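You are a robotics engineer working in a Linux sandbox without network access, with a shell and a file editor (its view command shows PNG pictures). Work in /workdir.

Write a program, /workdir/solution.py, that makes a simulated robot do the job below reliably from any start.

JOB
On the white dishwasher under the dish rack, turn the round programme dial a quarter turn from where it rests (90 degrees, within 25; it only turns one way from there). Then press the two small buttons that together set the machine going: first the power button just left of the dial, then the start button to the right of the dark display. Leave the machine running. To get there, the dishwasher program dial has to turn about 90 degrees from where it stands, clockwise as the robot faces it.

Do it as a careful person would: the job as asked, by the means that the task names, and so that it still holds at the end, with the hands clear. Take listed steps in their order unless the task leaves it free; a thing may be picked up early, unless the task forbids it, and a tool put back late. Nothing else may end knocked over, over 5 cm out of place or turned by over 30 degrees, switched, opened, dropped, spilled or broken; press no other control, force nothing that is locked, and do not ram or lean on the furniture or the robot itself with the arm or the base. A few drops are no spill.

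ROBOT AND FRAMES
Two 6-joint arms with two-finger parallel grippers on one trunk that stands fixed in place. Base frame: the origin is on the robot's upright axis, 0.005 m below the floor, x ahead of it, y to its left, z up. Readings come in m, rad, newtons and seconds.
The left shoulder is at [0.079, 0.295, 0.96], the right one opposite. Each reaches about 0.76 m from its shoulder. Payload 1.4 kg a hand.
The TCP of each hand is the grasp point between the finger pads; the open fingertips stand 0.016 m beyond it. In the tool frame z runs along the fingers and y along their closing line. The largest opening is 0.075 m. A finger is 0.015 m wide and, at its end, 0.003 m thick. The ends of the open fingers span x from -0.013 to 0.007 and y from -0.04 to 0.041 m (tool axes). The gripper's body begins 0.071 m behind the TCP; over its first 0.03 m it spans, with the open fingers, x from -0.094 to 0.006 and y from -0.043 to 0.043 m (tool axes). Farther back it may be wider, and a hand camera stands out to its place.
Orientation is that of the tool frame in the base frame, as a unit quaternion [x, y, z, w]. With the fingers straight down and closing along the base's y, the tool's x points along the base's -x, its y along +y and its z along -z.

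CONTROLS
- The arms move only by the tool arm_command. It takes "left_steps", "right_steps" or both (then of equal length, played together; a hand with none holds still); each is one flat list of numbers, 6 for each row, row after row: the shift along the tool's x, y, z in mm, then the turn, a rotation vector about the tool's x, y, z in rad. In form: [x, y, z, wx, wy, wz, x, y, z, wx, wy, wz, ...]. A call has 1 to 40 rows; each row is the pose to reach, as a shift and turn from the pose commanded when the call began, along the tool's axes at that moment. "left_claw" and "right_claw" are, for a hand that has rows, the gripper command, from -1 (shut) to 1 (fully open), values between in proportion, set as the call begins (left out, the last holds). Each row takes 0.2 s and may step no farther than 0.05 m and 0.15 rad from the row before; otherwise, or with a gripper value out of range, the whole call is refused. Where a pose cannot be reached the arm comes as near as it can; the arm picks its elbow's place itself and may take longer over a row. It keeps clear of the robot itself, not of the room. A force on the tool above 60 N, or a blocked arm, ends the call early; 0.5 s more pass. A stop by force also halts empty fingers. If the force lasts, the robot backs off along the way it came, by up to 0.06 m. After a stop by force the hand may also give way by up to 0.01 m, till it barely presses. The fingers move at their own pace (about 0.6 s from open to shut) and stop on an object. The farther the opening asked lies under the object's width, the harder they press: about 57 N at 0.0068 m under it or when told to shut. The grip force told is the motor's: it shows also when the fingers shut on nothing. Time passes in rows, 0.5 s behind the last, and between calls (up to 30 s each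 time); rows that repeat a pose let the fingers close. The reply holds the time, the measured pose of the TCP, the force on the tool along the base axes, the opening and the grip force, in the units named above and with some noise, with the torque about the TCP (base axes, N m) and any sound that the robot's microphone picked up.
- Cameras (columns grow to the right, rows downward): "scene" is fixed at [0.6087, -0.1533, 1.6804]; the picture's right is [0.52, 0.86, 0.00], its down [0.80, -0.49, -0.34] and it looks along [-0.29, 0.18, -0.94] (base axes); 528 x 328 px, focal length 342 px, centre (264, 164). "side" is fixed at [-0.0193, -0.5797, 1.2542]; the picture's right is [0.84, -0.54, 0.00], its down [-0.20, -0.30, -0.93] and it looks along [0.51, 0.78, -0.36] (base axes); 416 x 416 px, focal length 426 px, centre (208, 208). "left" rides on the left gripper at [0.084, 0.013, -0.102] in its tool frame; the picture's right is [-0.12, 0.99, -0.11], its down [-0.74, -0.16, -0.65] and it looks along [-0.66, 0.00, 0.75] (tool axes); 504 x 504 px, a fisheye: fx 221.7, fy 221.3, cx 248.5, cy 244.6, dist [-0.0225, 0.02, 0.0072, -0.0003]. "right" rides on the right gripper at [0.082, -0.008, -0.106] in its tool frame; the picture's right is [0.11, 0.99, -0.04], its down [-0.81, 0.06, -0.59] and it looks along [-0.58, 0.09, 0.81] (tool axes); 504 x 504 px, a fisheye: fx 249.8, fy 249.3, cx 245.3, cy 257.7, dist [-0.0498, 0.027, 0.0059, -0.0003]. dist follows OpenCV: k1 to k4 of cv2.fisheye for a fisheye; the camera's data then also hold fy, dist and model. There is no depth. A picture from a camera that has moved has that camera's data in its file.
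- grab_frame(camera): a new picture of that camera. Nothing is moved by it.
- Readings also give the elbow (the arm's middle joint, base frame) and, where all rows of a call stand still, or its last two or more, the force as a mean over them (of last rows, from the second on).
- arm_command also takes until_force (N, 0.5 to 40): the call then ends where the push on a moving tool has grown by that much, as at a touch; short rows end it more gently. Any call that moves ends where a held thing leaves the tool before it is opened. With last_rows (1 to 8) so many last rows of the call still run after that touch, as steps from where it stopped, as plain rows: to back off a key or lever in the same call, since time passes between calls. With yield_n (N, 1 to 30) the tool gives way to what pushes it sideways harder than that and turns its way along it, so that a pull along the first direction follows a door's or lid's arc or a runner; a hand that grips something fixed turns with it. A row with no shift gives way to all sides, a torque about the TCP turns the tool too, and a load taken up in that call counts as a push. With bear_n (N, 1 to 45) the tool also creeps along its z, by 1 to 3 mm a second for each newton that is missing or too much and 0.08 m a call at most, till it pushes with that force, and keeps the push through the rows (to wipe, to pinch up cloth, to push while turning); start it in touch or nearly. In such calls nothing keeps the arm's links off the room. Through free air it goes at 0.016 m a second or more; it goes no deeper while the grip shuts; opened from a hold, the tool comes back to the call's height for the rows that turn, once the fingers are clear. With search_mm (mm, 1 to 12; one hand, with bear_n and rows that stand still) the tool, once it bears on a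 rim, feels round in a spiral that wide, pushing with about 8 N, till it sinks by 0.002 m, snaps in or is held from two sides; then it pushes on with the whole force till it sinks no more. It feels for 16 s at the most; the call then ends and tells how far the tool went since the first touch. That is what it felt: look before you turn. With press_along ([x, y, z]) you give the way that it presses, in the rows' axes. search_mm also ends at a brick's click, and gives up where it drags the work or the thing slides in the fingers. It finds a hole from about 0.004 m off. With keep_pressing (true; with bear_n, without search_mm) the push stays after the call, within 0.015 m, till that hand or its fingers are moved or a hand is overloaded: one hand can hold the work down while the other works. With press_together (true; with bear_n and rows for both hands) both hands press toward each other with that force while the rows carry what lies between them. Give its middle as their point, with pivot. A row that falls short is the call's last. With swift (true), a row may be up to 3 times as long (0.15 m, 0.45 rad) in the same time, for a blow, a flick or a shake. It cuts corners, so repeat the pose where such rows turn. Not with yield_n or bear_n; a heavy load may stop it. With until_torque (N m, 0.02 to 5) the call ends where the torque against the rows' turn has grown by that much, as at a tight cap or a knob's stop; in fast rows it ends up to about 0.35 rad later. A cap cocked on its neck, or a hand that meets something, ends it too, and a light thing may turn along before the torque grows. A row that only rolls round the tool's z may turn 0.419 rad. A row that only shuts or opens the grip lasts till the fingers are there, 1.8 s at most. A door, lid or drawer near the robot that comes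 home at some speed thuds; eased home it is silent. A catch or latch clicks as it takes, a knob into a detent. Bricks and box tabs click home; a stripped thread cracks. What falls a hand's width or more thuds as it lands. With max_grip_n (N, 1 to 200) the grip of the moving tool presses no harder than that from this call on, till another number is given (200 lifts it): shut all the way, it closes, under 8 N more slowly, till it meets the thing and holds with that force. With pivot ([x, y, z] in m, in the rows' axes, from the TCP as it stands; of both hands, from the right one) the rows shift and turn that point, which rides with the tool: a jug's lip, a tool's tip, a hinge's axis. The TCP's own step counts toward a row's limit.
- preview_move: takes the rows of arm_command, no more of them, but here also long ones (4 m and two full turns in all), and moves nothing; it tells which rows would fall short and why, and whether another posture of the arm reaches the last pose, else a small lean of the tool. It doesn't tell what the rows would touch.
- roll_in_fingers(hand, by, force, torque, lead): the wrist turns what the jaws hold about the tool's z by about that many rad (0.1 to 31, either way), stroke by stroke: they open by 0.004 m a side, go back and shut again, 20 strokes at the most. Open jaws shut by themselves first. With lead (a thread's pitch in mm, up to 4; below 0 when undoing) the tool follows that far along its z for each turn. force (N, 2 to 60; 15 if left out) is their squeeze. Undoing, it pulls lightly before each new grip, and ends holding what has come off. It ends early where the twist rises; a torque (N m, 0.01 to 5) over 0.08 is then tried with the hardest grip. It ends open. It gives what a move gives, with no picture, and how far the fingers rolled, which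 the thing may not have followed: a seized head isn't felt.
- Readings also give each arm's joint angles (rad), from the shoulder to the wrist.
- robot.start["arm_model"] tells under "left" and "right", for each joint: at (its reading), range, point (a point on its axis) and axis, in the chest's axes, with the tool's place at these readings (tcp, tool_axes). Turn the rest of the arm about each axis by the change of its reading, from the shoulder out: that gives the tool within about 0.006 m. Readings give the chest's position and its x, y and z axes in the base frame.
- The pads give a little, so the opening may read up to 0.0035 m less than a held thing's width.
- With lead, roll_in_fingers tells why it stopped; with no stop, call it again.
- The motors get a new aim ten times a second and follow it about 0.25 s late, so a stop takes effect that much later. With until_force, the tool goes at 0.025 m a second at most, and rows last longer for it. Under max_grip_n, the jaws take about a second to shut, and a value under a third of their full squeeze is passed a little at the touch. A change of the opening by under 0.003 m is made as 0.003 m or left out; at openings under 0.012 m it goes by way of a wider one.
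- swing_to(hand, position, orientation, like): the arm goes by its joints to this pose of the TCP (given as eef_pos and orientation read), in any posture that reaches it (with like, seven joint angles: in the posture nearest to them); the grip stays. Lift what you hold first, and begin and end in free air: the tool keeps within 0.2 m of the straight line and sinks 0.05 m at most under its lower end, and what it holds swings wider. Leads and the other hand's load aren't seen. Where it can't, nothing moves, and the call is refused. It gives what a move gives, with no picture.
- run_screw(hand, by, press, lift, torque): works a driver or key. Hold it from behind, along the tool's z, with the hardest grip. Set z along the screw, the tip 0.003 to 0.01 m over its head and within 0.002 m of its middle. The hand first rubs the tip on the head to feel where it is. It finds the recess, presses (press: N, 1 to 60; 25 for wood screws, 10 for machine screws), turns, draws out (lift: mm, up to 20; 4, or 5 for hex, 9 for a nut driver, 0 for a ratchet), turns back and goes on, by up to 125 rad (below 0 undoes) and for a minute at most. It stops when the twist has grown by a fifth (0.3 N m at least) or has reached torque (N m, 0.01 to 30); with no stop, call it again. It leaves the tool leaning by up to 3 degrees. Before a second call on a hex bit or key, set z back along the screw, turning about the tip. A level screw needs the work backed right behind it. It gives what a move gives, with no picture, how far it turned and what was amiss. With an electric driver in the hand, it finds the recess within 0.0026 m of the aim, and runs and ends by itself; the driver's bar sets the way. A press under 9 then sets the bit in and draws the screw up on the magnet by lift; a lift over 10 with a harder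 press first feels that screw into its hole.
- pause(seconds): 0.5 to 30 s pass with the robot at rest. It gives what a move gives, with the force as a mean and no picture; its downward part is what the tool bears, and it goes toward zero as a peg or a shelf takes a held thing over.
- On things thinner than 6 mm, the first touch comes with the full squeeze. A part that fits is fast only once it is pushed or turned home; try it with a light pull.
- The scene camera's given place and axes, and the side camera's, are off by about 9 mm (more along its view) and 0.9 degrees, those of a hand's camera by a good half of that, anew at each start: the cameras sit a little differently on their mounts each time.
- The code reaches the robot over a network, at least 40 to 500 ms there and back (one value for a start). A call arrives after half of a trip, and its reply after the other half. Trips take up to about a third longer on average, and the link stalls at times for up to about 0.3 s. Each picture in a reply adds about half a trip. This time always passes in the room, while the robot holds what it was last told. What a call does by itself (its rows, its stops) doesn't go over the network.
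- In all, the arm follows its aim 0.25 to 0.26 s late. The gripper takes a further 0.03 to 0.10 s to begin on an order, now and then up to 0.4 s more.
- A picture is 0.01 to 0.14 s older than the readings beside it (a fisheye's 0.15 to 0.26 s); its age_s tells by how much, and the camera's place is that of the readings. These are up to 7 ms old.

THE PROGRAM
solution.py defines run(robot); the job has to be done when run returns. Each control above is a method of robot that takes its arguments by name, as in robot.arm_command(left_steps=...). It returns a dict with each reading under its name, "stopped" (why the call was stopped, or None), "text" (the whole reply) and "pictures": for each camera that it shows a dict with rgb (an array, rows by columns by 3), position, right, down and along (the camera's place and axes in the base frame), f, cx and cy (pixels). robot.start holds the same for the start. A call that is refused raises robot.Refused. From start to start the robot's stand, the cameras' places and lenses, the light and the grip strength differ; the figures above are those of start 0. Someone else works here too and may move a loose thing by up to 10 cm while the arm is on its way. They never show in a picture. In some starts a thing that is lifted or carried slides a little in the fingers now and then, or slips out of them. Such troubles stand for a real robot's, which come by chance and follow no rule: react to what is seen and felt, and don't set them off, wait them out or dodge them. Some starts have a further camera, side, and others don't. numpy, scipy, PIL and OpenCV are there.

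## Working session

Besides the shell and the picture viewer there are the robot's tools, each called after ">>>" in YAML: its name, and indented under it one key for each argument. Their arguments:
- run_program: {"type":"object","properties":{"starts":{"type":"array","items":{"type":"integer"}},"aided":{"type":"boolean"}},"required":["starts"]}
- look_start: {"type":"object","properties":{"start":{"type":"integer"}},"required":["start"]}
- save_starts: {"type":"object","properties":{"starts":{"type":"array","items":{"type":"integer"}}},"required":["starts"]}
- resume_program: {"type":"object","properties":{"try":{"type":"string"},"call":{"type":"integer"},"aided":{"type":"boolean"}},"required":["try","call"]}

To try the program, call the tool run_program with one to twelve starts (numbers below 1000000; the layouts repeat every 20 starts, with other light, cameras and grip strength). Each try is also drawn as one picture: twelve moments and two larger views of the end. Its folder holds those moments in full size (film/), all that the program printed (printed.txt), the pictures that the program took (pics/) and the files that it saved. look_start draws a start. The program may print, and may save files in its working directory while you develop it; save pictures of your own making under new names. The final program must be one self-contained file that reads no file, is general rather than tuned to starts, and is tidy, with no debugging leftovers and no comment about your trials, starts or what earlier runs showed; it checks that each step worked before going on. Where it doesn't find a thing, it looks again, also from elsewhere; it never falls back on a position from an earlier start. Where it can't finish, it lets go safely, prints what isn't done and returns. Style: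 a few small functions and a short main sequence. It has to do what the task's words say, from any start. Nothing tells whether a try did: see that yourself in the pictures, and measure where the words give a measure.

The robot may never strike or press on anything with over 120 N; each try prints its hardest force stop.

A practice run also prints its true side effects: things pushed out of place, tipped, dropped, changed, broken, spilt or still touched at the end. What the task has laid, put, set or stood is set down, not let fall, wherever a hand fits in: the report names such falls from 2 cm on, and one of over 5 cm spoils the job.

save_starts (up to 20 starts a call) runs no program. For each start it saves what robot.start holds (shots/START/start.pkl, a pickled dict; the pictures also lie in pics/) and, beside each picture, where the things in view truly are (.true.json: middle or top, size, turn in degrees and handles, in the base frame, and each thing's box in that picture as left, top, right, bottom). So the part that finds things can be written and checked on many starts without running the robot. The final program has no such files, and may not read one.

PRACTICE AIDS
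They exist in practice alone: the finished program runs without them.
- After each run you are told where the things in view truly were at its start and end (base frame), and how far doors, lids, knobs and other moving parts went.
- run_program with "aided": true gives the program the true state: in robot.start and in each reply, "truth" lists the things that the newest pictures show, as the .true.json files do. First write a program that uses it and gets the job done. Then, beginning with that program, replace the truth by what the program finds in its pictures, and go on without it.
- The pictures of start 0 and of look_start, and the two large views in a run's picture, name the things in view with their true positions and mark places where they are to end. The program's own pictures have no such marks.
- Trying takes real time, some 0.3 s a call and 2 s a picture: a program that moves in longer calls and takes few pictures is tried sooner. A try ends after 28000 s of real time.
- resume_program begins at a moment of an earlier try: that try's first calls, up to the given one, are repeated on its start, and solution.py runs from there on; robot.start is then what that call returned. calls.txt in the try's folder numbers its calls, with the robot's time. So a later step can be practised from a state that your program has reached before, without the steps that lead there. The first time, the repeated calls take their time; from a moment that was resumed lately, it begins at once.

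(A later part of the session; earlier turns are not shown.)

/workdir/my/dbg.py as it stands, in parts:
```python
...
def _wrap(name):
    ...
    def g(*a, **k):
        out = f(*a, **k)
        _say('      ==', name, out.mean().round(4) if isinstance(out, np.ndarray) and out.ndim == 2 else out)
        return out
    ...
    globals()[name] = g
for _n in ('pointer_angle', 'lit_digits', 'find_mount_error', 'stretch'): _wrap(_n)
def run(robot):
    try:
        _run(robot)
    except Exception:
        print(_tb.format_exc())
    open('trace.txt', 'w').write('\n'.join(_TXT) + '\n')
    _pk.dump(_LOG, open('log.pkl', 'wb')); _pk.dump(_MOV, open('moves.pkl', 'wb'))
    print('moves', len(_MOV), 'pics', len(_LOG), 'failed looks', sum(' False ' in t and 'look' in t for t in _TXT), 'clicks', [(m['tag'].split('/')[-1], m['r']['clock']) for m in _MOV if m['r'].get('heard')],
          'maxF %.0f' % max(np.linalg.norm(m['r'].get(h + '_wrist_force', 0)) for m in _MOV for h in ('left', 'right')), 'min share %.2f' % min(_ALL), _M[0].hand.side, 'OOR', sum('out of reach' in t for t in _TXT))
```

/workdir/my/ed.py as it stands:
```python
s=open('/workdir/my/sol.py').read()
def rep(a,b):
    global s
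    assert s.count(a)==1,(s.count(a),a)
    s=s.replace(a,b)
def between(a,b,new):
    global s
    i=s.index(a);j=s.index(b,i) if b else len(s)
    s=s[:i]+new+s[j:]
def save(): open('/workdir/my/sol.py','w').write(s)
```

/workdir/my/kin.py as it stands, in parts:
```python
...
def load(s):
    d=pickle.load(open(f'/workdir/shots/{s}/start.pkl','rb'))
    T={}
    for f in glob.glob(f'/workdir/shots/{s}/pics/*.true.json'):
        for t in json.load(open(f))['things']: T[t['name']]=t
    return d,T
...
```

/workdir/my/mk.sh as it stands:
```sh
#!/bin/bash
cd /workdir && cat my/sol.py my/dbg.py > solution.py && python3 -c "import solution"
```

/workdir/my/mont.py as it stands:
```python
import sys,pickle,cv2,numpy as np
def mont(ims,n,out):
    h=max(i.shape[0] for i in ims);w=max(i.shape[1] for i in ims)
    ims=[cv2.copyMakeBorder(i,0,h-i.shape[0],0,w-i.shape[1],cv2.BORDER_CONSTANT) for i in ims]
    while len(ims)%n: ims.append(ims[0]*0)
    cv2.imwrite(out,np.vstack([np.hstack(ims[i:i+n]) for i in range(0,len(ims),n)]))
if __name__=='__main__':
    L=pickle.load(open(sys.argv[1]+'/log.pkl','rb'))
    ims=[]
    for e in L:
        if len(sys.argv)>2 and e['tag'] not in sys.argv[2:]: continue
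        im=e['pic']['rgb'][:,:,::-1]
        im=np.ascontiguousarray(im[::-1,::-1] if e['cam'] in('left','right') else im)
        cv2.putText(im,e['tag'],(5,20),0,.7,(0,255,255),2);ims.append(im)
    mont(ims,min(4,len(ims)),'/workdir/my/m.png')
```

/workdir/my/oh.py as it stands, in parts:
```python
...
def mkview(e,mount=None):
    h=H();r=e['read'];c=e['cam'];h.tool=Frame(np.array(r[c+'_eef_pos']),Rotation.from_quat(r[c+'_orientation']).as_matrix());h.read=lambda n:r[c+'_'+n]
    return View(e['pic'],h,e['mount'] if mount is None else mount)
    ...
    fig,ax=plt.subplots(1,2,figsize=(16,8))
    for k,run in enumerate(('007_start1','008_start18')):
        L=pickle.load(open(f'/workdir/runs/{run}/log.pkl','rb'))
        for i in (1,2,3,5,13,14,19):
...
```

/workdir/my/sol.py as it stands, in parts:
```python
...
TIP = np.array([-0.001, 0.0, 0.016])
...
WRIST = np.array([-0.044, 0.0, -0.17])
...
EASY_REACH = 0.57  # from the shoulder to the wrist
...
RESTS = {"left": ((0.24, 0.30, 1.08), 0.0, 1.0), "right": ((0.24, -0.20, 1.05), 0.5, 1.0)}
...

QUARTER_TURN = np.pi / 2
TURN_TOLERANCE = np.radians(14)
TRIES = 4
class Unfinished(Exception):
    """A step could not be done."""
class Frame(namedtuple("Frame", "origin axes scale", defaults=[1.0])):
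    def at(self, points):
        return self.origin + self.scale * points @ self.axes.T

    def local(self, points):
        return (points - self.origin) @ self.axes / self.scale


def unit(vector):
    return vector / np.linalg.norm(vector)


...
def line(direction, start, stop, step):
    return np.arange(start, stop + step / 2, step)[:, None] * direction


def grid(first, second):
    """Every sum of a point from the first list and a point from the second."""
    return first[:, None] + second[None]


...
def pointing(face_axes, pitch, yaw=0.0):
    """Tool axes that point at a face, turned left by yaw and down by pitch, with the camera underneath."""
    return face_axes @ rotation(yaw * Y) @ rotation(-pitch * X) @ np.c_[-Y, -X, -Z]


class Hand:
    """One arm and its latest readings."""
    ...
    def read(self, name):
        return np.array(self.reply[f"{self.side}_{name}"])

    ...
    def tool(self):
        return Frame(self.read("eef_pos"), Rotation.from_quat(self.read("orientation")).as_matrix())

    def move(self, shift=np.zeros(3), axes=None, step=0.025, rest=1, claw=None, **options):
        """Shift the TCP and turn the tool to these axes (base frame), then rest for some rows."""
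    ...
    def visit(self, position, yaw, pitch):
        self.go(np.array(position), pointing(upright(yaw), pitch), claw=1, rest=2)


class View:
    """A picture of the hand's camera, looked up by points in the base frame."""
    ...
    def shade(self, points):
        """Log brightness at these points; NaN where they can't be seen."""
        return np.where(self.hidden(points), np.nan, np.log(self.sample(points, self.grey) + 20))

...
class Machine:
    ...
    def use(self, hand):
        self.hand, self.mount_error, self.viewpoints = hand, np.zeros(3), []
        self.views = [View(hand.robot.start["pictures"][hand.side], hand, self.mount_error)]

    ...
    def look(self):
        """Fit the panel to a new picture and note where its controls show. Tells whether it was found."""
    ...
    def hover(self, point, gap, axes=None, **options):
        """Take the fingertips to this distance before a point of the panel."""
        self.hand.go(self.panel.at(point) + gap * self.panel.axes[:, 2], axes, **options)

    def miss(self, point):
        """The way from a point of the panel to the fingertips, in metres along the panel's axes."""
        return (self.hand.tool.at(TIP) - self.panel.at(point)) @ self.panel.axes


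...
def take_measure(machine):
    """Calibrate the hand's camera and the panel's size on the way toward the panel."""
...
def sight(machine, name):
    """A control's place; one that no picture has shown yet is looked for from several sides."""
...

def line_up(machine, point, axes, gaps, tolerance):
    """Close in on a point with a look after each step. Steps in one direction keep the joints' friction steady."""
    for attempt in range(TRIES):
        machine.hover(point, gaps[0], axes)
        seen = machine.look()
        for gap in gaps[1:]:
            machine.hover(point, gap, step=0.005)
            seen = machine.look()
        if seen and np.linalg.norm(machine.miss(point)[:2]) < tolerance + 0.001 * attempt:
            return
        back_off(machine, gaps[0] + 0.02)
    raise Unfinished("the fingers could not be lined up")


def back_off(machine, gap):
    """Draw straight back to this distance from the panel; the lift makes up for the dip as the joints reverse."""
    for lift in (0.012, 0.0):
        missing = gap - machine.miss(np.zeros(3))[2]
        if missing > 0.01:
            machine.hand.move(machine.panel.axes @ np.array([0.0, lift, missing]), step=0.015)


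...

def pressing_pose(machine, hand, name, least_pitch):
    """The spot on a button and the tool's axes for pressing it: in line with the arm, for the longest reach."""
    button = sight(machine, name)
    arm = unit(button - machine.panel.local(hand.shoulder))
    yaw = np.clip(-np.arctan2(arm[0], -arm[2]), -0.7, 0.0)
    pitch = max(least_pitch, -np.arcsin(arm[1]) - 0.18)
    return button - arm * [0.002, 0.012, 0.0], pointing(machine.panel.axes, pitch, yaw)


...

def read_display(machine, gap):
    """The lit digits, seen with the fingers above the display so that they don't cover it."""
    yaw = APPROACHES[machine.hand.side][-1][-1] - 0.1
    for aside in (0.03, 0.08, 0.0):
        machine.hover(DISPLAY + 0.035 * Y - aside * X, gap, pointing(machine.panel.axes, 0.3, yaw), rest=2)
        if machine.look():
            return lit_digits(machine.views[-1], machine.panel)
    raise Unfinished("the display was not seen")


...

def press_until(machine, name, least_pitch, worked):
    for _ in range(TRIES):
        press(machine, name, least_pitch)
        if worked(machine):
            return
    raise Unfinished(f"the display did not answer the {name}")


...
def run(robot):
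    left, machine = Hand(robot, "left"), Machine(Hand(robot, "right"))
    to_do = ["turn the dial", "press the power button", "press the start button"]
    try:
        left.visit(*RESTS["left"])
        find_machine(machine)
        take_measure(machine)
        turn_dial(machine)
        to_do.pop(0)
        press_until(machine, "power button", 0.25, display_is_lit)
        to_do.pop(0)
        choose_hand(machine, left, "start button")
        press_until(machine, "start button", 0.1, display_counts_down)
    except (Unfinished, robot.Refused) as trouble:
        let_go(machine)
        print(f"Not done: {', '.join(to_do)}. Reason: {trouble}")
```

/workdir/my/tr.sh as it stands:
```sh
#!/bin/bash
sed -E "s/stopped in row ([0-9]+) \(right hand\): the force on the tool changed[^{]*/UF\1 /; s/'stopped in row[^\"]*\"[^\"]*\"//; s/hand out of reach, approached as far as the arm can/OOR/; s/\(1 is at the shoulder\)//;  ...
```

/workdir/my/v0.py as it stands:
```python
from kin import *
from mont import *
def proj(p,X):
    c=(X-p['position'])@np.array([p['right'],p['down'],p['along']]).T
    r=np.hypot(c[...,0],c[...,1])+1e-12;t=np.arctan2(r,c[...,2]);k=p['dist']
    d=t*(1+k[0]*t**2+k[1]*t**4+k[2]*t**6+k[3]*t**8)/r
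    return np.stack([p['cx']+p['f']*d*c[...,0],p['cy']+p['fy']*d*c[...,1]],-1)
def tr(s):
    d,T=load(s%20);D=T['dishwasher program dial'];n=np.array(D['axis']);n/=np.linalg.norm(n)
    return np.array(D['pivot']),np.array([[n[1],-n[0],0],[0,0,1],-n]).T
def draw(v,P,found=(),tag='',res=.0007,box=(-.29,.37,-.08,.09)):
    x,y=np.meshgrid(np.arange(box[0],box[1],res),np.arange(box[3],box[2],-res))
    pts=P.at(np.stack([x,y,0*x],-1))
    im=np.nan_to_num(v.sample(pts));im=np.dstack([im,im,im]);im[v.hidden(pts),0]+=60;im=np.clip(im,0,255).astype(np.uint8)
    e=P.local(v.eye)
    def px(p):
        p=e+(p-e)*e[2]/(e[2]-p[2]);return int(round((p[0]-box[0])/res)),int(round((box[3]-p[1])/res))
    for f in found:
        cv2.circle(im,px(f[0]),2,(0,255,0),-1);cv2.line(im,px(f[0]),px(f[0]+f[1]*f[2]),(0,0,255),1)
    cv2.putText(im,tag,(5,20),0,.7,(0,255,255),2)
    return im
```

```bash
cd /workdir && for s in 18 38; do echo == $s; my/tr.sh runs/011_start$s | sed -n '/stretch/,$p' | grep -E "creep|back_off|look.*at \[2[67]" | sed -E 's/press\///; s/ w 0.0 j.*\] ?//; s/True sh//' | cut -c1-110; done;  for s in 24 44; do echo == $s; my/tr.sh runs/011_start$s | grep stretch;  my/tr.sh runs/011_start$s | grep creep | tail -5| cut -c1-150; done
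```

```text
== 18
 look 19  1.00/1 0.2s at [265.9 -2.6 49.5] s 0.950 [17, 7, 3]
 look 20  1.00/1 0.3s at [264.1 -2.2 24.6] s 0.950 [17, 7, 4]
 look 21  1.00/1 0.3s at [264.1 -1.3 13. ] s 0.950 [17, 7, 4]
 89.1 creep cmd [ 0.2 -0.7 -3. ] err [0.2 0.9 0.3] at [264.5 -1.2 10.4] F [-4.5 3.5 0.3]
 90.0 creep cmd [-0. -0.8 -3. ] err [ 0.4 -0.1 0.1] at [264.9 -2.1 7.5] F [-7. 3.7 1.6]
 90.8 creep cmd [-0.3 -0.3 -3. ] err [-0.1 0.2 0. ] at [264.6 -2.1 4.5] F [-5.8 3.7 1.2]
 91.6 creep cmd [-0.1 -0.2 -3. ] err [ 0.8 -0.1 2.7] at [265.4 -2.4 4.2] F [-11.2 6. 1.7]
 92.5 creep cmd [-0.6 -0. -3. ] err [ 1.4 -0.2 2.6] at [266.3 -2.7 3.9] F [-5.5 2.5 2.6]
 93.3 creep cmd [-1.1 0.1 -3. ] err [ 1.6 -0.2 2.7] at [266.9 -2.7 3.7] F [-1.8 3.3 2. ]
 94.1 creep cmd [-1.5 0.2 -3. ] err [ 1.9 -0.2 2.8] at [267.5 -2.9 3.5] F [2.4 2.1 1.7]
 95.0 creep cmd [-1.8 0.2 -3. ] err [ 1.7 -0.5 2.4] at [267.5 -3.1 3. ] F [ 3.6 -0.3 1.8]
 95.8 creep cmd [-1.8 0.4 -3. ] err [ 1.5 -0.9 2.5] at [267.4 -3.5 2.8] F [ 6.6 -2.9 1.9]
 96.7 creep cmd [-1.8 0.6 -3. ] err [ 0.7 -1.6 2.4] at [266.5 -4.5 2.3] F [ 7. -1.9 0.8]
 97.5 creep cmd [-1.2 1.2 -3. ] err [ 0.5 -1.2 2.7] at [265.9 -4.5 2.1] F [ 7.2 -2.1 0.6]
 98.4 creep cmd [-0.8 1.2 -3. ] err [ 0.8 -1.4 2.4] at [265.9 -4.7 1.6] F [ 6.5 -2.8 2.9]
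 99.2 creep cmd [-0.8 1.4 -3. ] err [ 0.5 -1.6 2.9] at [265.6 -5. 1.5] F [ 6.7 -4. 3.3]
100.0 creep cmd [-0.7 1.5 -3. ] err [ 0.6 -1.4 2.6] at [265.6 -5. 1.2] F [ 7.3 -4.4 2.4]
100.9 creep cmd [-0.7 1.5 -3. ] err [ 0.4 -1.2 2. ] at [265.4 -4.7 0.2] F [ 5.5 -3.3 3.8]
101.7 creep cmd [-0.6 1.4 -3. ] err [ 0.3 -1.3 2.5] at [265.3 -4.7 -0.1] F [ 6.1 -3.2 4.2]
102.7 creep cmd [-0.5 1.3 -3. ] err [ 0.6 -1.4 2.7] at [265.4 -4.8 -0.3] F [ 7.7 -4.1 4. ]
103.6 creep cmd [-0.6 1.4 -3. ] err [ 0.2 -1.2 2.8] at [265.1 -4.8 -0.5] F [ 7.3 -3.4 2.9]{'heard': 'click'}
104.6 creep cmd [-0.4 1.4 -3. ] err [ 0.3 -1.2 2.1] at [265. -4.6 -1.4] F [ 6.5 -3.6 5.2]
105.5 creep cmd [-0.3 1.3 -3. ] err [ 0.2 -1.3 2.5] at [265. -4.7 -1.8] F [6.5 0.6 4.5]
106.3 creep cmd [-0.3 1.3 -3. ] err [ 0.5 -1.4 2.5] at [265.2 -4.8 -2.3] F [-1. 0.2 7.4]
108.2 back_off cmd [ 0. 12. 72.3] err [-11.4 0.8 -44.9] at [252.5 8.1 23.7] F [ 3.5 -2.7 -1.7]
109.8 back_off cmd [ 0. 0. 46.3] err [ 0.9 1.4 -1.5] at [253.4 9.5 68.4] F [ 3.9 -3.5 -0.4]
== 38
 look 18  1.00/1 0.3s at [263.6 -8.4 55.7] s 0.964 [17, 8, 2]
 look 19  1.00/1 0.2s at [269.8 -2.8 48.9] s 0.964 [17, 8, 3]
 look 20  1.00/1 0.3s at [268.4 -1. 25.5] s 0.964 [17, 8, 4]
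 look 21  1.00/1 0.3s at [270.1 1.2 10.2] s 0.964 [17, 8, 4]
119.2 line_up/back_off cmd [-0. 12. 69.8] err [ -3. -17.5 -1.8] at [267.2 -4.6 78.3] F [ 9.5 -6.8 -1.8]
 look 22  1.00/1 0.3s at [267.4 -7.9 69.5] s 0.964 [17, 8, 5]
 look 23  1.00/1 0.3s at [265. -4.1 41.8] s 0.964 [17, 8, 6]
 look 24  1.00/1 0.3s at [271.2 6.6 26. ] s 0.964 [17, 8, 7]
 look 25  1.00/1 0.2s at [270.7 8.4 11.5] s 0.964 [17, 8, 8]
132.3 line_up/back_off cmd [-0. 12. 68.5] err [ -2.4 -15.4 -2.2] at [268.4 4.9 77.9] F [ 5.6 -5.9 -1.5]
 look 26  1.00/1 0.3s at [271.7 6.7 67.6] s 0.964 [17, 8, 9]
 look 27  1.00/1 0.3s at [267.1 1.8 40.4] s 0.964 [17, 8, 10]
 look 28  1.00/1 0.3s at [268.4 1. 25.5] s 0.964 [17, 8, 11]
 look 29  1.00/1 0.3s at [268.2 -1.4 10.6] s 0.964 [17, 8, 11]
144.3 creep cmd [ 0. -0.6 -3. ] err [0.6 0.6 0.6] at [268.8 -1.4 8.2] F [-5.5 4.2 1.8]
145.4 creep cmd [-0.3 -0.6 -3. ] err [ 0.2 0.1 -0.2] at [268.7 -1.9 4.9] F [-9.2 5.5 1.6]
146.5 creep cmd [-0.3 -0.3 -3. ] err [ 0.8 -0.3 1.7] at [269.3 -2.5 3.7] F [-4.7 4. 1.3]
147.7 creep cmd [-0.6 0. -3. ] err [0.8 0.1 2.7] at [269.5 -2.4 3.5] F [-0.2 0.6 1. ]
148.8 creep cmd [-0.8 -0. -3. ] err [ 0.9 -0.6 2.2] at [269.7 -3. 2.7] F [-6.9 4.6 3.4]
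149.9 creep cmd [-0.9 0.4 -3. ] err [ 0.9 -0.5 2.5] at [269.8 -3.1 2.3] F [-3.6 3. 4. ]
151.1 creep cmd [-0.9 0.4 -3. ] err [1.1 0.1 2.7] at [270.1 -2.6 2.1] F [ 2.1 -0.8 2.3]{'heard': 'click'}
152.2 creep cmd [-1.1 0.1 -3. ] err [ 1.1 -0.4 2.1] at [270.1 -2.9 1.3] F [ 3.2 -1. 2.5]
153.3 creep cmd [-1.1 0.3 -3. ] err [ 1. -0.3 2.2] at [270. -2.9 0.5] F [ 1. -0.3 3. ]
154.4 creep cmd [-1.1 0.3 -3. ] err [ 1. -0.5 2.3] at [270. -3. -0.1] F [ 2.7 -1.4 3.8]
156.6 back_off cmd [-0. 12. 70.1] err [ -9.4 -11.9 -20.9] at [260.3 -3.3 48.8] F [ 4.3 -4.7 -0.6]
158.1 back_off cmd [-0. 0. 21.2] err [ 0.5 -1.2 0.4] at [260.7 -4.5 70.4] F [-0.8 -1.7 -0.8]
== 24
 == stretch 0.5806774926665993
 == stretch 0.6106503700317275
 84.9 press/creep cmd [ 0.1 -0.4 -1.3] err [ 0.4 -0.4 0.8] at [269.2 -1.5 3.2] F [-4.4 8.4 14.1] w 0.0 j [ 0.61 -0.67] 
 85.8 press/creep cmd [-0.2 0.1 -1.3] err [ 0.8 0.5 -0.8] at [269.8 -0.8 1.1] F [-2.9 5.7 10.3] w 0.0 j [ 0.57 -0.65] {'heard': 'click'}
 86.7 press/creep cmd [-0.6 -0.3 -1.3] err [0.9 0.4 0.2] at [270.2 -0.7 0.1] F [-2.4 5.3 8.5] w 0.0 j [ 0.55 -0.64] 
 87.6 press/creep cmd [-0.8 -0.4 -1.3] err [0.9 0.4 0.2] at [270.4 -0.6 -1. ] F [-2.1 5. 7.5] w 0.0 j [ 0.52 -0.63] 
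 88.5 press/creep cmd [-0.9 -0.4 -1.3] err [0.9 0.8 0.8] at [270.4 -0.2 -1.5] F [-0.3 0.9 4.4] w 0.0 j [ 0.51 -0.62] 
== 44
 == stretch 0.5792163218255455
 == stretch 0.6233294877493526
 85.2 press/creep cmd [-0.2 -0.1 -1.3] err [-0.4 -0.5 -0.2] at [268.5 -2.6 1.2] F [-2.3 4.2 9.1] w 0.0 j [ 0.6 -0.67] 
 86.1 press/creep cmd [ 0.1 0.3 -1.3] err [ 0.7 0.4 -0.4] at [269.3 -1.9 -0.5] F [-2.4 5.4 7.9] w 0.0 j [ 0.56 -0.65] {'heard': 'click'}
 87.0 press/creep cmd [-0.3 -0.1 -1.3] err [0.5 0.2 0.9] at [269.5 -1.8 -0.9] F [-4.3 5.2 8.8] w 0.0 j [ 0.56 -0.64] 
 87.9 press/creep cmd [-0.5 -0.2 -1.3] err [ 0.6 0.7 -0.4] at [269.8 -1.3 -2.5] F [ 0.7 0.4 -0.1] w 0.0 j [ 0.52 -0.62] 
 88.8 press/creep cmd [-0.6 -0.5 -1.3] err [0.6 0.1 1. ] at [269.8 -1.7 -2.9] F [-2.3 5.5 9.3] w 0.0 j [ 0.51 -0.62] 
```

```bash
cd /workdir && ls runs/011_start18/film; grep -n "" runs/011_start18/calls.txt | sed -n 76,82p; python3 - <<'EOF'
import sys;sys.path.insert(0,'/workdir/my')
import glob,pickle,numpy as np
from sol import *
class R: pass
for side in ('right','left'):
    E=[]
    for f in sorted(glob.glob('/workdir/shots/*/start.pkl')):
        r=R();r.start=pickle.load(open(f,'rb'));h=Hand(r,side);v=View(r.start['pictures'][side],h,np.zeros(3))
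        E.append(v.tool.local(v.eye))
        if f.split('/')[3] in ('18','32','12'): print(f,side,E[-1].round(3),'side' in r.start['pictures'])
    E=np.array(E)*1000;print(side,len(E),E.mean(0).round(1),E.min(0).round(1),E.max(0).round(1))
EOF
```

```text
00_0s.png
01_13s.png
02_20s.png
03_35s.png
04_46s.png
05_57s.png
06_63s.png
07_76s.png
08_88s.png
09_98s.png
10_104s.png
11_115s.png
76:76 100.9 s arm_command
77:77 101.7 s arm_command
78:78 102.7 s arm_command
79:79 103.6 s arm_command
80:80 104.6 s arm_command
81:81 105.5 s arm_command
82:82 106.3 s arm_command
/workdir/shots/12/start.pkl right [ 0.088 -0.009 -0.107] True
/workdir/shots/18/start.pkl right [ 0.08  -0.012 -0.102] True
/workdir/shots/32/start.pkl right [ 0.084 -0.015 -0.103] True
right 30 [  83.7   -9.6 -103.6] [  79.6  -15.  -106.7] [  90.2   -1.9 -100.4]
/workdir/shots/12/start.pkl left [ 0.081  0.004 -0.099] True
/workdir/shots/18/start.pkl left [ 0.08   0.009 -0.099] True
/workdir/shots/32/start.pkl left [ 0.082  0.014 -0.1  ] True
left 30 [  82.5    9.  -101.2] [  76.8    3.5 -104.3] [ 87.4  15.8 -98.9]
```

View /workdir/runs/011_start18/film.png

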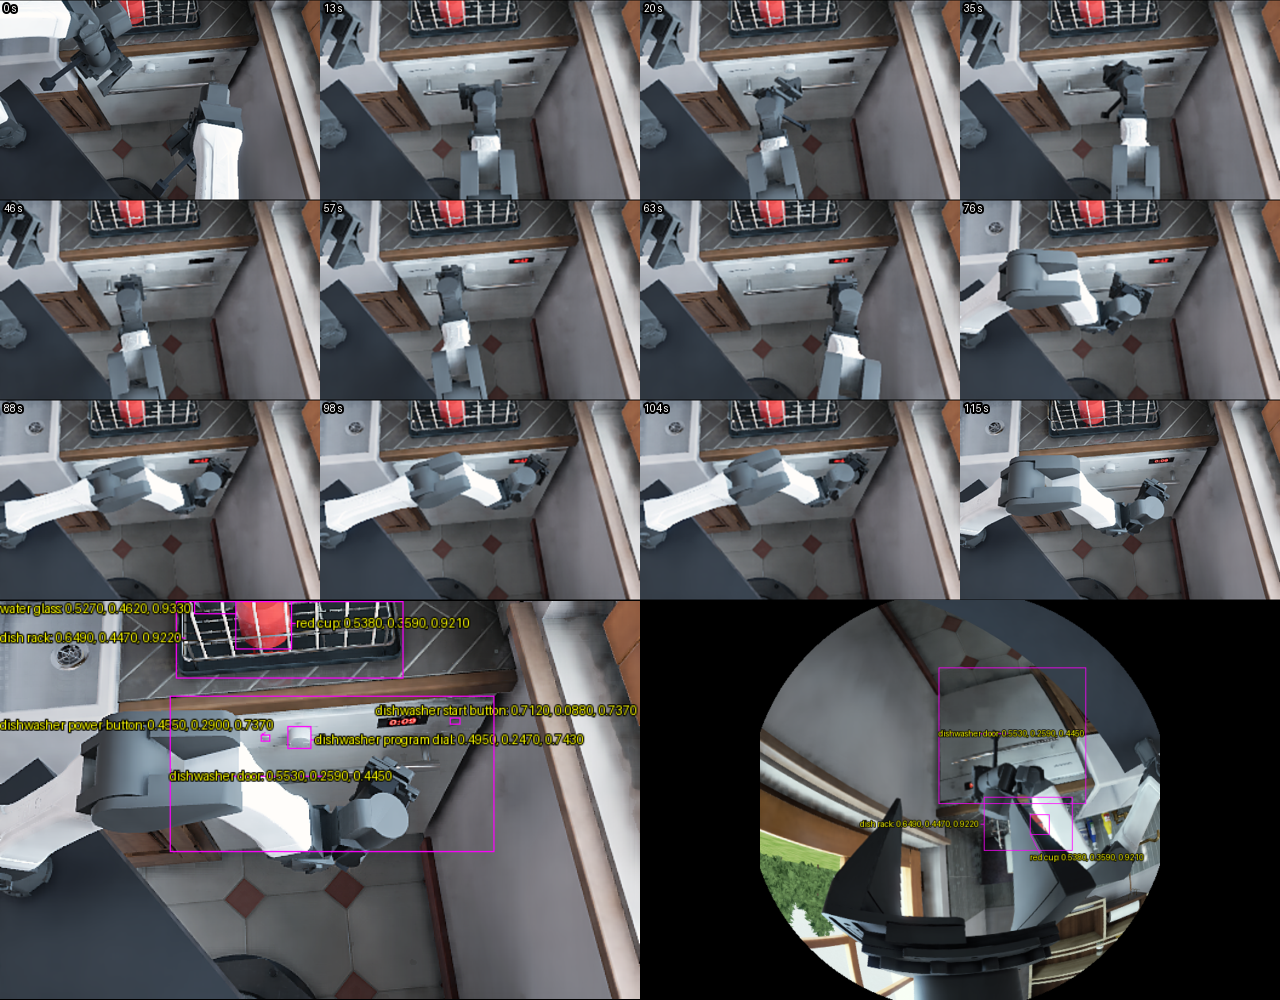

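```bash
cd /workdir/my && python3 - <<'EOF' 2>&1 | grep -v -i warn | tail -13
import pickle,cv2,numpy as np
from sol import *
from oh import mkview
ims=[]
def px(z,y): return int((z+.01)*4500),int((.0-y)*4500)
for run in ('011_start18','011_start38','007_start1'):
    im=np.full((640,680,3),255,np.uint8)
    for z in np.arange(0,.141,.01): cv2.line(im,px(z,0),px(z,-.14),(220,220,220));cv2.putText(im,'%d'%round(z*1000),px(z,-.138),0,.4,(0,0,0))
    for y in np.arange(0,-.141,-.01): cv2.line(im,px(-.03,y),px(.15,y),(220,220,220));cv2.putText(im,'%d'%round(y*1000),px(-.01,y),0,.4,(0,0,0))
    L=pickle.load(open(f'/workdir/runs/{run}/log.pkl','rb'))
    for i,l in enumerate(L):
        if not l.get('panel'): continue
        v=mkview(l);P=Frame(*l['panel']);e=P.local(v.eye)
        cv2.circle(im,px(e[2],e[1]),4,(0,150,0) if l['cam']=='left' else (0,0,0),-1)
        if i not in (1,2,3,5,12,13,14,16,17,19): continue
        a0=np.arctan2(-.085-e[1],e[2]-.045);dd=np.hypot(-.085-e[1],e[2]-.045);nn=np.array([0,np.cos(a0),np.sin(a0)])
        ts=np.arange(-.03,.03,.0004);c=np.array([0,-.085,.045])
        pts=grid(c+ts[:,None]*nn,line(X,min(e[0],.2)-.04,min(e[0],.2)+.04,.004))
        g=np.nanmedian(v.shade(P.at(pts)),axis=1)
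        d=np.abs(np.gradient(ndimage.gaussian_filter1d(g,2)))
        for j in range(1,len(ts)-1):
            if d[j]>=d[j-1] and d[j]>d[j+1] and d[j]>.025:
                q=c+ts[j]*nn;u=unit((q-e)*[0,1,1]);a=q-.03*u;b=q+.03*u
                cv2.line(im,px(a[2],a[1]),px(b[2],b[1]),(0,0,200) if g[j+1]>g[j-1] else (200,0,0),1,cv2.LINE_AA)
    ims.append(im)
cv2.imwrite('m.png',np.hstack(ims))
EOF
```

```text
(no output)
```

View /workdir/my/m.png

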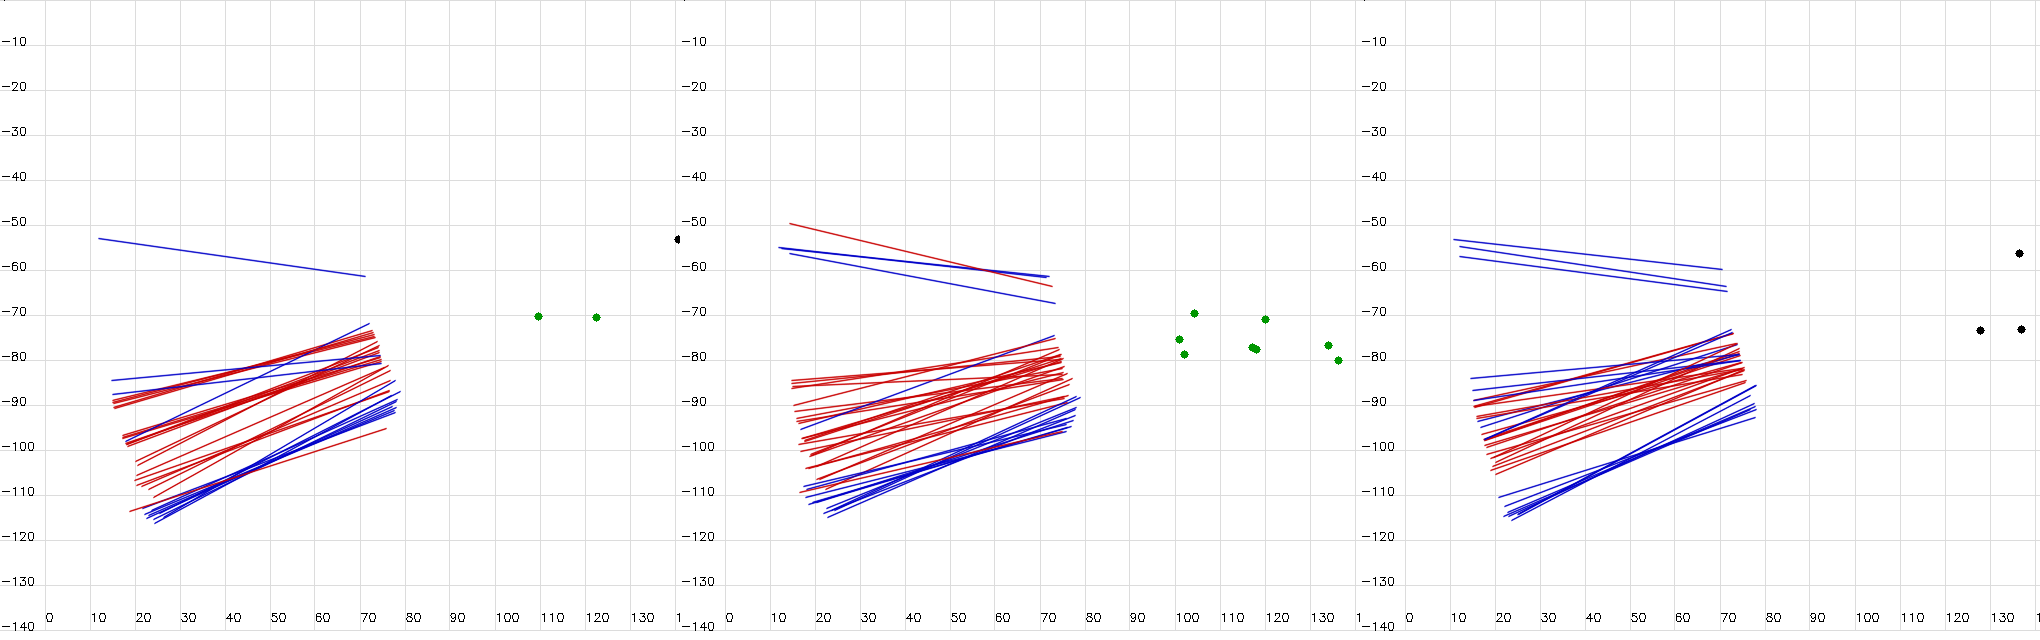

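```bash
cd /workdir/my && python3 - <<'EOF'
import pickle,numpy as np
from sol import *
np.set_printoptions(precision=3,suppress=True,linewidth=200)
for run in ('011_start18','011_start32','011_start38'):
    M=pickle.load(open(f'/workdir/runs/{run}/moves.pkl','rb'))
    i0=max(i for i,m in enumerate(M) if 'line_up' in m['tag'])
    R0=Rotation.from_quat(M[i0]['r']['left_orientation'])
    C=[m for m in M[i0:] if 'creep' in m['tag']]
    print(run,len(C))
    for m in C[2::4]+C[-1:]: print('  ',(Rotation.from_quat(m['r']['left_orientation'])*R0.inv()).as_rotvec(),np.array(m['r']['left_joint angles']),m['r']['left_ft_torque'])
EOF
```

```text
011_start18 21
   [-0.002 -0.003  0.   ] [ 0.489  1.501  0.     1.038 -0.798  2.278  0.056] [-0.06, -0.05, 0.03]
   [-0.004 -0.    -0.023] [ 0.482  1.504  0.     1.031 -0.799  2.248  0.052] [0.0, 0.02, 0.03]
   [-0.016 -0.004 -0.067] [ 0.466  1.489  0.     1.087 -0.846  2.187  0.051] [0.03, 0.03, -0.02]
   [-0.017  0.006 -0.094] [ 0.456  1.475  0.     1.11  -0.848  2.152  0.051] [-0.01, -0.01, 0.05]
   [-0.016  0.021 -0.121] [ 0.445  1.454  0.     1.136 -0.84   2.112  0.049] [-0.02, -0.08, -0.04]
   [-0.019  0.027 -0.128] [ 0.44   1.45   0.     1.141 -0.838  2.1    0.049] [-0.09, -0.15, -0.01]
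011_start32 7
   [-0.001  0.003 -0.012] [ 0.473  1.449  0.     1.086 -0.724  2.222  0.243] [-0.07, -0.05, 0.06]
   [-0.002  0.002 -0.036] [ 0.463  1.447  0.     1.093 -0.737  2.187  0.236] [0.05, 0.07, 0.1]
   [-0.002  0.002 -0.036] [ 0.463  1.447  0.     1.093 -0.737  2.187  0.236] [0.05, 0.07, 0.1]
011_start38 10
   [-0.    -0.003 -0.006] [ 0.485  1.51   0.     1.038 -0.822  2.258  0.073] [-0.05, -0.05, 0.08]
   [-0.005 -0.007 -0.027] [ 0.476  1.51   0.     1.051 -0.841  2.231  0.07 ] [0.02, 0.01, 0.04]
   [-0.011 -0.014 -0.041] [ 0.468  1.508  0.     1.063 -0.864  2.204  0.068] [0.0, 0.02, 0.07]
```

```bash
cd /workdir/my && python3 - <<'EOF'
from ed import *
between("def line_up","def back_off",'''def line_up(machine, point, axes, gaps, tolerance):
    """Close in on a point with a look after each step, from a side that keeps the joints turning one way."""
    shoulder = machine.panel.local(machine.hand.shoulder) - point
    slant = np.tan(np.arctan2(shoulder[0], shoulder[2]) / 2) * X
    for attempt in range(TRIES):
        machine.hover(point + slant * (gaps[0] - gaps[-1]), gaps[0], axes)
        seen = machine.look()
        for gap in gaps[1:]:
            machine.hover(point + slant * (gap - gaps[-1]), gap, step=0.005)
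            seen = machine.look()
        if seen and np.linalg.norm(machine.miss(point)[:2]) < tolerance + 0.001 * attempt:
            return
        back_off(machine, gaps[0] + 0.03)
    raise Unfinished("the fingers could not be lined up")


''')
between("def pressing_pose","def read_display",'''def plan_press(machine, hand, name):
    """Where and how to press a button; a far one nearer to its upper rim and with the tool in line with the arm."""
    button = sight(machine, name)
    arm = unit(button - machine.panel.local(hand.shoulder))
    for effort in np.linspace(0, 1, 9):
        spot = button + (0.002 + 0.007 * effort) * Y - 0.002 * arm[0] * X
        yaw = -np.clip(np.arctan2(arm[0], -arm[2]), 0.0, 0.25 + 0.45 * effort)
        axes = pointing(machine.panel.axes, 0.25 - 0.13 * effort, yaw)
        stretch = np.linalg.norm(machine.panel.at(spot) + axes @ (WRIST - TIP) - hand.shoulder)
        if stretch < EASY_REACH:
            break
    return Press(spot, axes, stretch)


def choose_hand(machine, other, name):
    """Let the other hand take over if the button is at the end of this one's reach and easier for the other."""
    own, others = (plan_press(machine, hand, name).stretch for hand in (machine.hand, other))
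    if own > max(EASY_REACH, others) + 0.003:
        machine.hand.visit(*RESTS[machine.hand.side])
        machine.use(other)
        take_measure(machine)


def creep(machine, spot, steps, force):
    """Edge toward a spot till something clicks or pushes back with this force. Tells whether it clicked."""
    hand, panel, axes = machine.hand, machine.panel, machine.hand.tool.axes
    squareness = unit(hand.shoulder - hand.tool.origin) @ panel.axes[:, 2]
    step = min(0.001 / squareness ** 2, 0.003)  # the arm is stiff lengthwise and soft sideways
    for _ in range(steps):
        if hand.reply["stopped"] or hand.read("wrist_force") @ panel.axes[:, 2] > force:
            break
        hand.move(panel.axes @ (-0.6 * machine.miss(spot) * (X + Y) - step * Z), axes, rest=0)
        if "click" in str(hand.reply.get("heard")):
            return True
    return False


def press(machine, name):
    """Push a button home once with the shut fingertips, and draw back."""
    machine.hand.move(claw=-1)
    spot, axes, _ = plan_press(machine, machine.hand, name)
    line_up(machine, spot, axes, (0.06, 0.038, 0.022, 0.009), 0.004)
    if creep(machine, spot, 25, 30):
        creep(machine, spot, 3, 14)
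    back_off(machine, 0.07)


''')
rep('''def press_until(machine, name, least_pitch, worked):
    for _ in range(TRIES):
        press(machine, name, least_pitch)''','''def press_until(machine, name, worked):
    for _ in range(TRIES):
        press(machine, name)''')
rep('"power button", 0.25, display','"power button", display')
rep('"start button", 0.1, display','"start button", display')
rep("QUARTER_TURN = np","Press = namedtuple(\"Press\", \"spot axes stretch\")\nQUARTER_TURN = np")
save()
d=open('dbg.py').read().replace("'stretch'):","'plan_press'):").replace("out.ndim == 2 else out)","out.ndim == 2 else (out[0], round(out[2], 4)) if isinstance(out, Press) else out)")
d=d.replace("'OOR', sum(","'relines', sum('line_up/back_off' in t for t in _TXT), 'creeps', sum('creep' in t for t in _TXT), 'OOR', sum(")
open('dbg.py','w').write(d)
EOF
./mk.sh
```

```text
(no output)
```

>>> run_program:
  starts: [18,12,52,64,9,6]

```text
start 18: the program ran to its end; ended at 112 s after 82 calls; force stops 0; side effects: none; picture: runs/012_start18/film.png
truly, at the start (base frame, m): dishwasher program dial middle [0.495, 0.247, 0.743], turned to 0.0 degrees (shut 0.0, open 240.0); dishwasher power button middle [0.455, 0.29, 0.737], slid to -0.0 (shut 0.0, open 0.002); dishwasher start button middle [0.712, 0.088, 0.737], slid to -0.0 (shut 0.0, open 0.002); red cup middle [0.538, 0.359, 0.921], turned -128.0 degrees; water glass middle [0.527, 0.462, 0.933], turned -128.0 degrees; dish rack middle [0.649, 0.447, 0.922], turned -128.0 degrees; water glass middle [0.583, 0.534, 0.933], turned -128.0 degrees
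truly, at the end (base frame, m): dishwasher program dial middle [0.495, 0.247, 0.743], turned to 88.2 degrees (shut 0.0, open 240.0); dishwasher power button middle [0.455, 0.29, 0.737], slid to -0.0 (shut 0.0, open 0.002); dishwasher start button middle [0.712, 0.088, 0.737], slid to -0.0 (shut 0.0, open 0.002); red cup middle [0.538, 0.359, 0.921], turned -128.0 degrees; dishwasher door middle [0.553, 0.259, 0.445], turned to -0.0 degrees (shut 0.0, open 88.0); dish rack middle [0.649, 0.447, 0.922], turned -128.0 degrees; water glass middle [0.527, 0.462, 0.933], turned -128.0 degrees
truly, parts that move: dishwasher program dial turns from 0 (shut) to 240 (open) degrees: 0 at the start, 0 to 88.3 on the way, 88.2 at the end; dishwasher power button slides from 0 (shut) to 2 (open) mm: -0 at the start, -0 to 1.9 on the way, -0 at the end; dishwasher start button slides from 0 (shut) to 2 (open) mm: -0 at the start, -0 to 1.3 on the way, -0 at the end; dishwasher door turns from 0 (shut) to 88 (open) degrees: -0 at the start, -0 to -0 on the way, -0 at the end
moves 58 pics 24 failed looks 0 clicks [('twist_dial', 33.0), ('creep', 55.6), ('creep', 100.8)] maxF 18 min share 0.80 left relines 0 creeps 24 OOR 0

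start 12: the program ran to its end; ended at 105 s after 76 calls; force stops 0; side effects: none; picture: runs/012_start12/film.png
truly, at the start (base frame, m): dishwasher program dial middle [0.507, 0.241, 0.718], turned to 0.0 degrees (shut 0.0, open 240.0); dishwasher power button middle [0.469, 0.282, 0.713], slid to -0.0 (shut 0.0, open 0.002); red cup middle [0.549, 0.348, 0.89], turned -129.0 degrees; water glass middle [0.539, 0.447, 0.901], turned -129.0 degrees; water glass middle [0.594, 0.516, 0.901], turned -129.0 degrees; dish rack middle [0.657, 0.431, 0.891], turned -129.0 degrees
truly, at the end (base frame, m): dishwasher program dial middle [0.507, 0.241, 0.718], turned to 88.2 degrees (shut 0.0, open 240.0); dishwasher power button middle [0.469, 0.282, 0.713], slid to -0.0 (shut 0.0, open 0.002); dishwasher start button middle [0.714, 0.085, 0.713], slid to -0.0 (shut 0.0, open 0.002); red cup middle [0.549, 0.348, 0.89], turned -129.0 degrees; dishwasher door middle [0.563, 0.251, 0.432], turned to -0.0 degrees (shut 0.0, open 88.0); dish rack middle [0.657, 0.431, 0.891], turned -129.0 degrees; water glass middle [0.539, 0.447, 0.901], turned -129.0 degrees
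truly, parts that move: dishwasher program dial turns from 0 (shut) to 240 (open) degrees: 0 at the start, 0 to 88.2 on the way, 88.2 at the end; dishwasher power button slides from 0 (shut) to 2 (open) mm: -0 at the start, -0 to 1.6 on the way, -0 at the end; dishwasher door turns from 0 (shut) to 88 (open) degrees: -0 at the start, -0 to -0 on the way, -0 at the end; dishwasher start button slides from 0 (shut) to 2 (open) mm: -0 at the start, -0 to 1.9 on the way, -0 at the end
moves 50 pics 25 failed looks 0 clicks [('twist_dial', 33.2), ('creep', 55.3), ('creep', 92.2)] maxF 18 min share 0.83 left relines 0 creeps 16 OOR 0

start 52: the program ran to its end; ended at 109 s after 75 calls; force stops 0; side effects: none; picture: runs/012_start52/film.png
truly, at the start (base frame, m): dishwasher program dial middle [0.507, 0.241, 0.718], turned to 0.0 degrees (shut 0.0, open 240.0); dishwasher power button middle [0.469, 0.282, 0.713], slid to -0.0 (shut 0.0, open 0.002); red cup middle [0.549, 0.348, 0.89], turned -129.0 degrees; water glass middle [0.539, 0.447, 0.901], turned -129.0 degrees; dish rack middle [0.657, 0.431, 0.891], turned -129.0 degrees; water glass middle [0.595, 0.516, 0.901], turned -129.0 degrees; water glass middle [0.65, 0.584, 0.901], turned -129.0 degrees; white crock middle [0.766, 0.463, 0.948], turned -13.0 degrees
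truly, at the end (base frame, m): dishwasher program dial middle [0.507, 0.241, 0.718], turned to 88.3 degrees (shut 0.0, open 240.0); dishwasher start button middle [0.714, 0.085, 0.713], slid to -0.0 (shut 0.0, open 0.002); red cup middle [0.549, 0.348, 0.89], turned -129.0 degrees; dishwasher door middle [0.563, 0.251, 0.432], turned to -0.0 degrees (shut 0.0, open 88.0); dish rack middle [0.657, 0.431, 0.891], turned -129.0 degrees; water glass middle [0.539, 0.447, 0.901], turned -129.0 degrees
truly, parts that move: dishwasher program dial turns from 0 (shut) to 240 (open) degrees: 0 at the start, 0 to 88.3 on the way, 88.3 at the end; dishwasher power button slides from 0 (shut) to 2 (open) mm: -0 at the start, -0 to 1.9 on the way, -0 at the end; dishwasher start button slides from 0 (shut) to 2 (open) mm: -0 at the start, -0 to 1.9 on the way, -0 at the end; dishwasher door turns from 0 (shut) to 88 (open) degrees: -0 at the start, -0 to -0 on the way, -0 at the end
moves 49 pics 25 failed looks 0 clicks [('twist_dial', 34.4), ('creep', 55.8), ('creep', 95.4)] maxF 18 min share 0.83 left relines 0 creeps 15 OOR 0

start 64: the program ran to its end; ended at 88 s after 72 calls; force stops 0; side effects: none; picture: runs/012_start64/film.png
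truly, at the start (base frame, m): dishwasher program dial middle [0.577, 0.177, 0.744], turned to 0.0 degrees (shut 0.0, open 240.0); dishwasher power button middle [0.544, 0.225, 0.738], slid to -0.0 (shut 0.0, open 0.002); dishwasher start button middle [0.768, -0.01, 0.738], slid to -0.0 (shut 0.0, open 0.002); red cup middle [0.635, 0.281, 0.921], turned -136.0 degrees; water glass middle [0.639, 0.384, 0.933], turned -136.0 degrees; water glass middle [0.705, 0.446, 0.933], turned -136.0 degrees
truly, at the end (base frame, m): dishwasher program dial middle [0.577, 0.177, 0.744], turned to 88.4 degrees (shut 0.0, open 240.0); dishwasher power button middle [0.544, 0.225, 0.738], slid to -0.0 (shut 0.0, open 0.002); dishwasher start button middle [0.768, -0.01, 0.738], slid to -0.0 (shut 0.0, open 0.002); red cup middle [0.635, 0.281, 0.921], turned -136.0 degrees; dishwasher door middle [0.636, 0.18, 0.449], turned to -0.0 degrees (shut 0.0, open 88.0); dish rack middle [0.757, 0.351, 0.922], turned -136.0 degrees; water glass middle [0.639, 0.384, 0.933], turned -136.0 degrees
truly, parts that move: dishwasher program dial turns from 0 (shut) to 240 (open) degrees: 0 at the start, 0 to 88.4 on the way, 88.4 at the end; dishwasher power button slides from 0 (shut) to 2 (open) mm: -0 at the start, -0 to 1.9 on the way, -0 at the end; dishwasher start button slides from 0 (shut) to 2 (open) mm: -0 at the start, -0 to 1.1 on the way, -0 at the end; dishwasher door turns from 0 (shut) to 88 (open) degrees: -0 at the start, -0 to -0 on the way, -0 at the end
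moves 49 pics 22 failed looks 0 clicks [('twist_dial', 32.4), ('creep', 54.3), ('creep', 78.7)] maxF 21 min share 0.92 right relines 0 creeps 20 OOR 0

start 9: the program ran to its end; ended at 97 s after 70 calls; force stops 0; side effects: none; picture: runs/012_start9/film.png
truly, at the start (base frame, m): dishwasher program dial middle [0.496, 0.191, 0.796], turned to 0.0 degrees (shut 0.0, open 240.0); dishwasher power button middle [0.453, 0.237, 0.79], slid to -0.0 (shut 0.0, open 0.002); dishwasher start button middle [0.729, 0.019, 0.79], slid to -0.0 (shut 0.0, open 0.002); red cup middle [0.542, 0.312, 0.989], turned -128.0 degrees; water glass middle [0.531, 0.423, 1.002], turned -128.0 degrees; dish rack middle [0.663, 0.406, 0.99], turned -128.0 degrees; water glass middle [0.592, 0.5, 1.002], turned -128.0 degrees
truly, at the end (base frame, m): dishwasher program dial middle [0.496, 0.191, 0.796], turned to 88.5 degrees (shut 0.0, open 240.0); dishwasher power button middle [0.453, 0.237, 0.79], slid to -0.0 (shut 0.0, open 0.002); dishwasher start button middle [0.729, 0.019, 0.79], slid to -0.0 (shut 0.0, open 0.002); red cup middle [0.542, 0.312, 0.989], turned -128.0 degrees; water glass middle [0.531, 0.423, 1.002], turned -128.0 degrees; dishwasher door middle [0.558, 0.203, 0.475], turned to -0.0 degrees (shut 0.0, open 88.0); water glass middle [0.592, 0.5, 1.002], turned -128.0 degrees; dish rack middle [0.663, 0.406, 0.99], turned -128.0 degrees
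truly, parts that move: dishwasher program dial turns from 0 (shut) to 240 (open) degrees: 0 at the start, 0 to 88.5 on the way, 88.5 at the end; dishwasher power button slides from 0 (shut) to 2 (open) mm: -0 at the start, -0 to 2.1 on the way, -0 at the end; dishwasher start button slides from 0 (shut) to 2 (open) mm: -0 at the start, -0 to 1.4 on the way, -0 at the end; dishwasher door turns from 0 (shut) to 88 (open) degrees: -0 at the start, -0 to -0 on the way, -0 at the end
moves 49 pics 21 failed looks 0 clicks [('twist_dial', 35.3), ('creep', 60.7), ('creep', 88.4)] maxF 21 min share 0.83 right relines 0 creeps 20 OOR 0

start 6: the program ran to its end; ended at 99 s after 73 calls; force stops 0; side effects: none; picture: runs/012_start6/film.png
truly, at the start (base frame, m): dishwasher program dial middle [0.513, 0.186, 0.813], turned to 0.0 degrees (shut 0.0, open 240.0); dishwasher power button middle [0.472, 0.235, 0.807], slid to -0.0 (shut 0.0, open 0.002); dishwasher start button middle [0.737, -0.003, 0.807], slid to -0.0 (shut 0.0, open 0.002); water glass middle [0.562, 0.417, 1.02], turned -132.0 degrees; red cup middle [0.567, 0.304, 1.007], turned -132.0 degrees; dish rack middle [0.694, 0.392, 1.008], turned -132.0 degrees; washing-up liquid middle [0.464, 0.949, 1.019], turned -62.0 degrees
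truly, at the end (base frame, m): dishwasher program dial middle [0.513, 0.186, 0.813], turned to 87.9 degrees (shut 0.0, open 240.0); dishwasher power button middle [0.472, 0.235, 0.807], slid to -0.0 (shut 0.0, open 0.002); dishwasher start button middle [0.737, -0.003, 0.807], slid to -0.0 (shut 0.0, open 0.002); red cup middle [0.567, 0.304, 1.007], turned -132.0 degrees; water glass middle [0.562, 0.417, 1.02], turned -132.0 degrees; dishwasher door middle [0.576, 0.194, 0.489], turned to -0.0 degrees (shut 0.0, open 88.0); dish rack middle [0.694, 0.392, 1.008], turned -132.0 degrees
truly, parts that move: dishwasher program dial turns from 0 (shut) to 240 (open) degrees: 0 at the start, 0 to 87.9 on the way, 87.9 at the end; dishwasher power button slides from 0 (shut) to 2 (open) mm: -0 at the start, -0 to 0.8 on the way, -0 at the end; dishwasher start button slides from 0 (shut) to 2 (open) mm: -0 at the start, -0 to 1 on the way, -0 at the end; dishwasher door turns from 0 (shut) to 88 (open) degrees: -0 at the start, -0 to -0 on the way, -0 at the end
moves 50 pics 22 failed looks 0 clicks [('twist_dial', 34.8), ('creep', 63.9), ('creep', 89.6)] maxF 27 min share 0.80 right relines 0 creeps 21 OOR 0
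```

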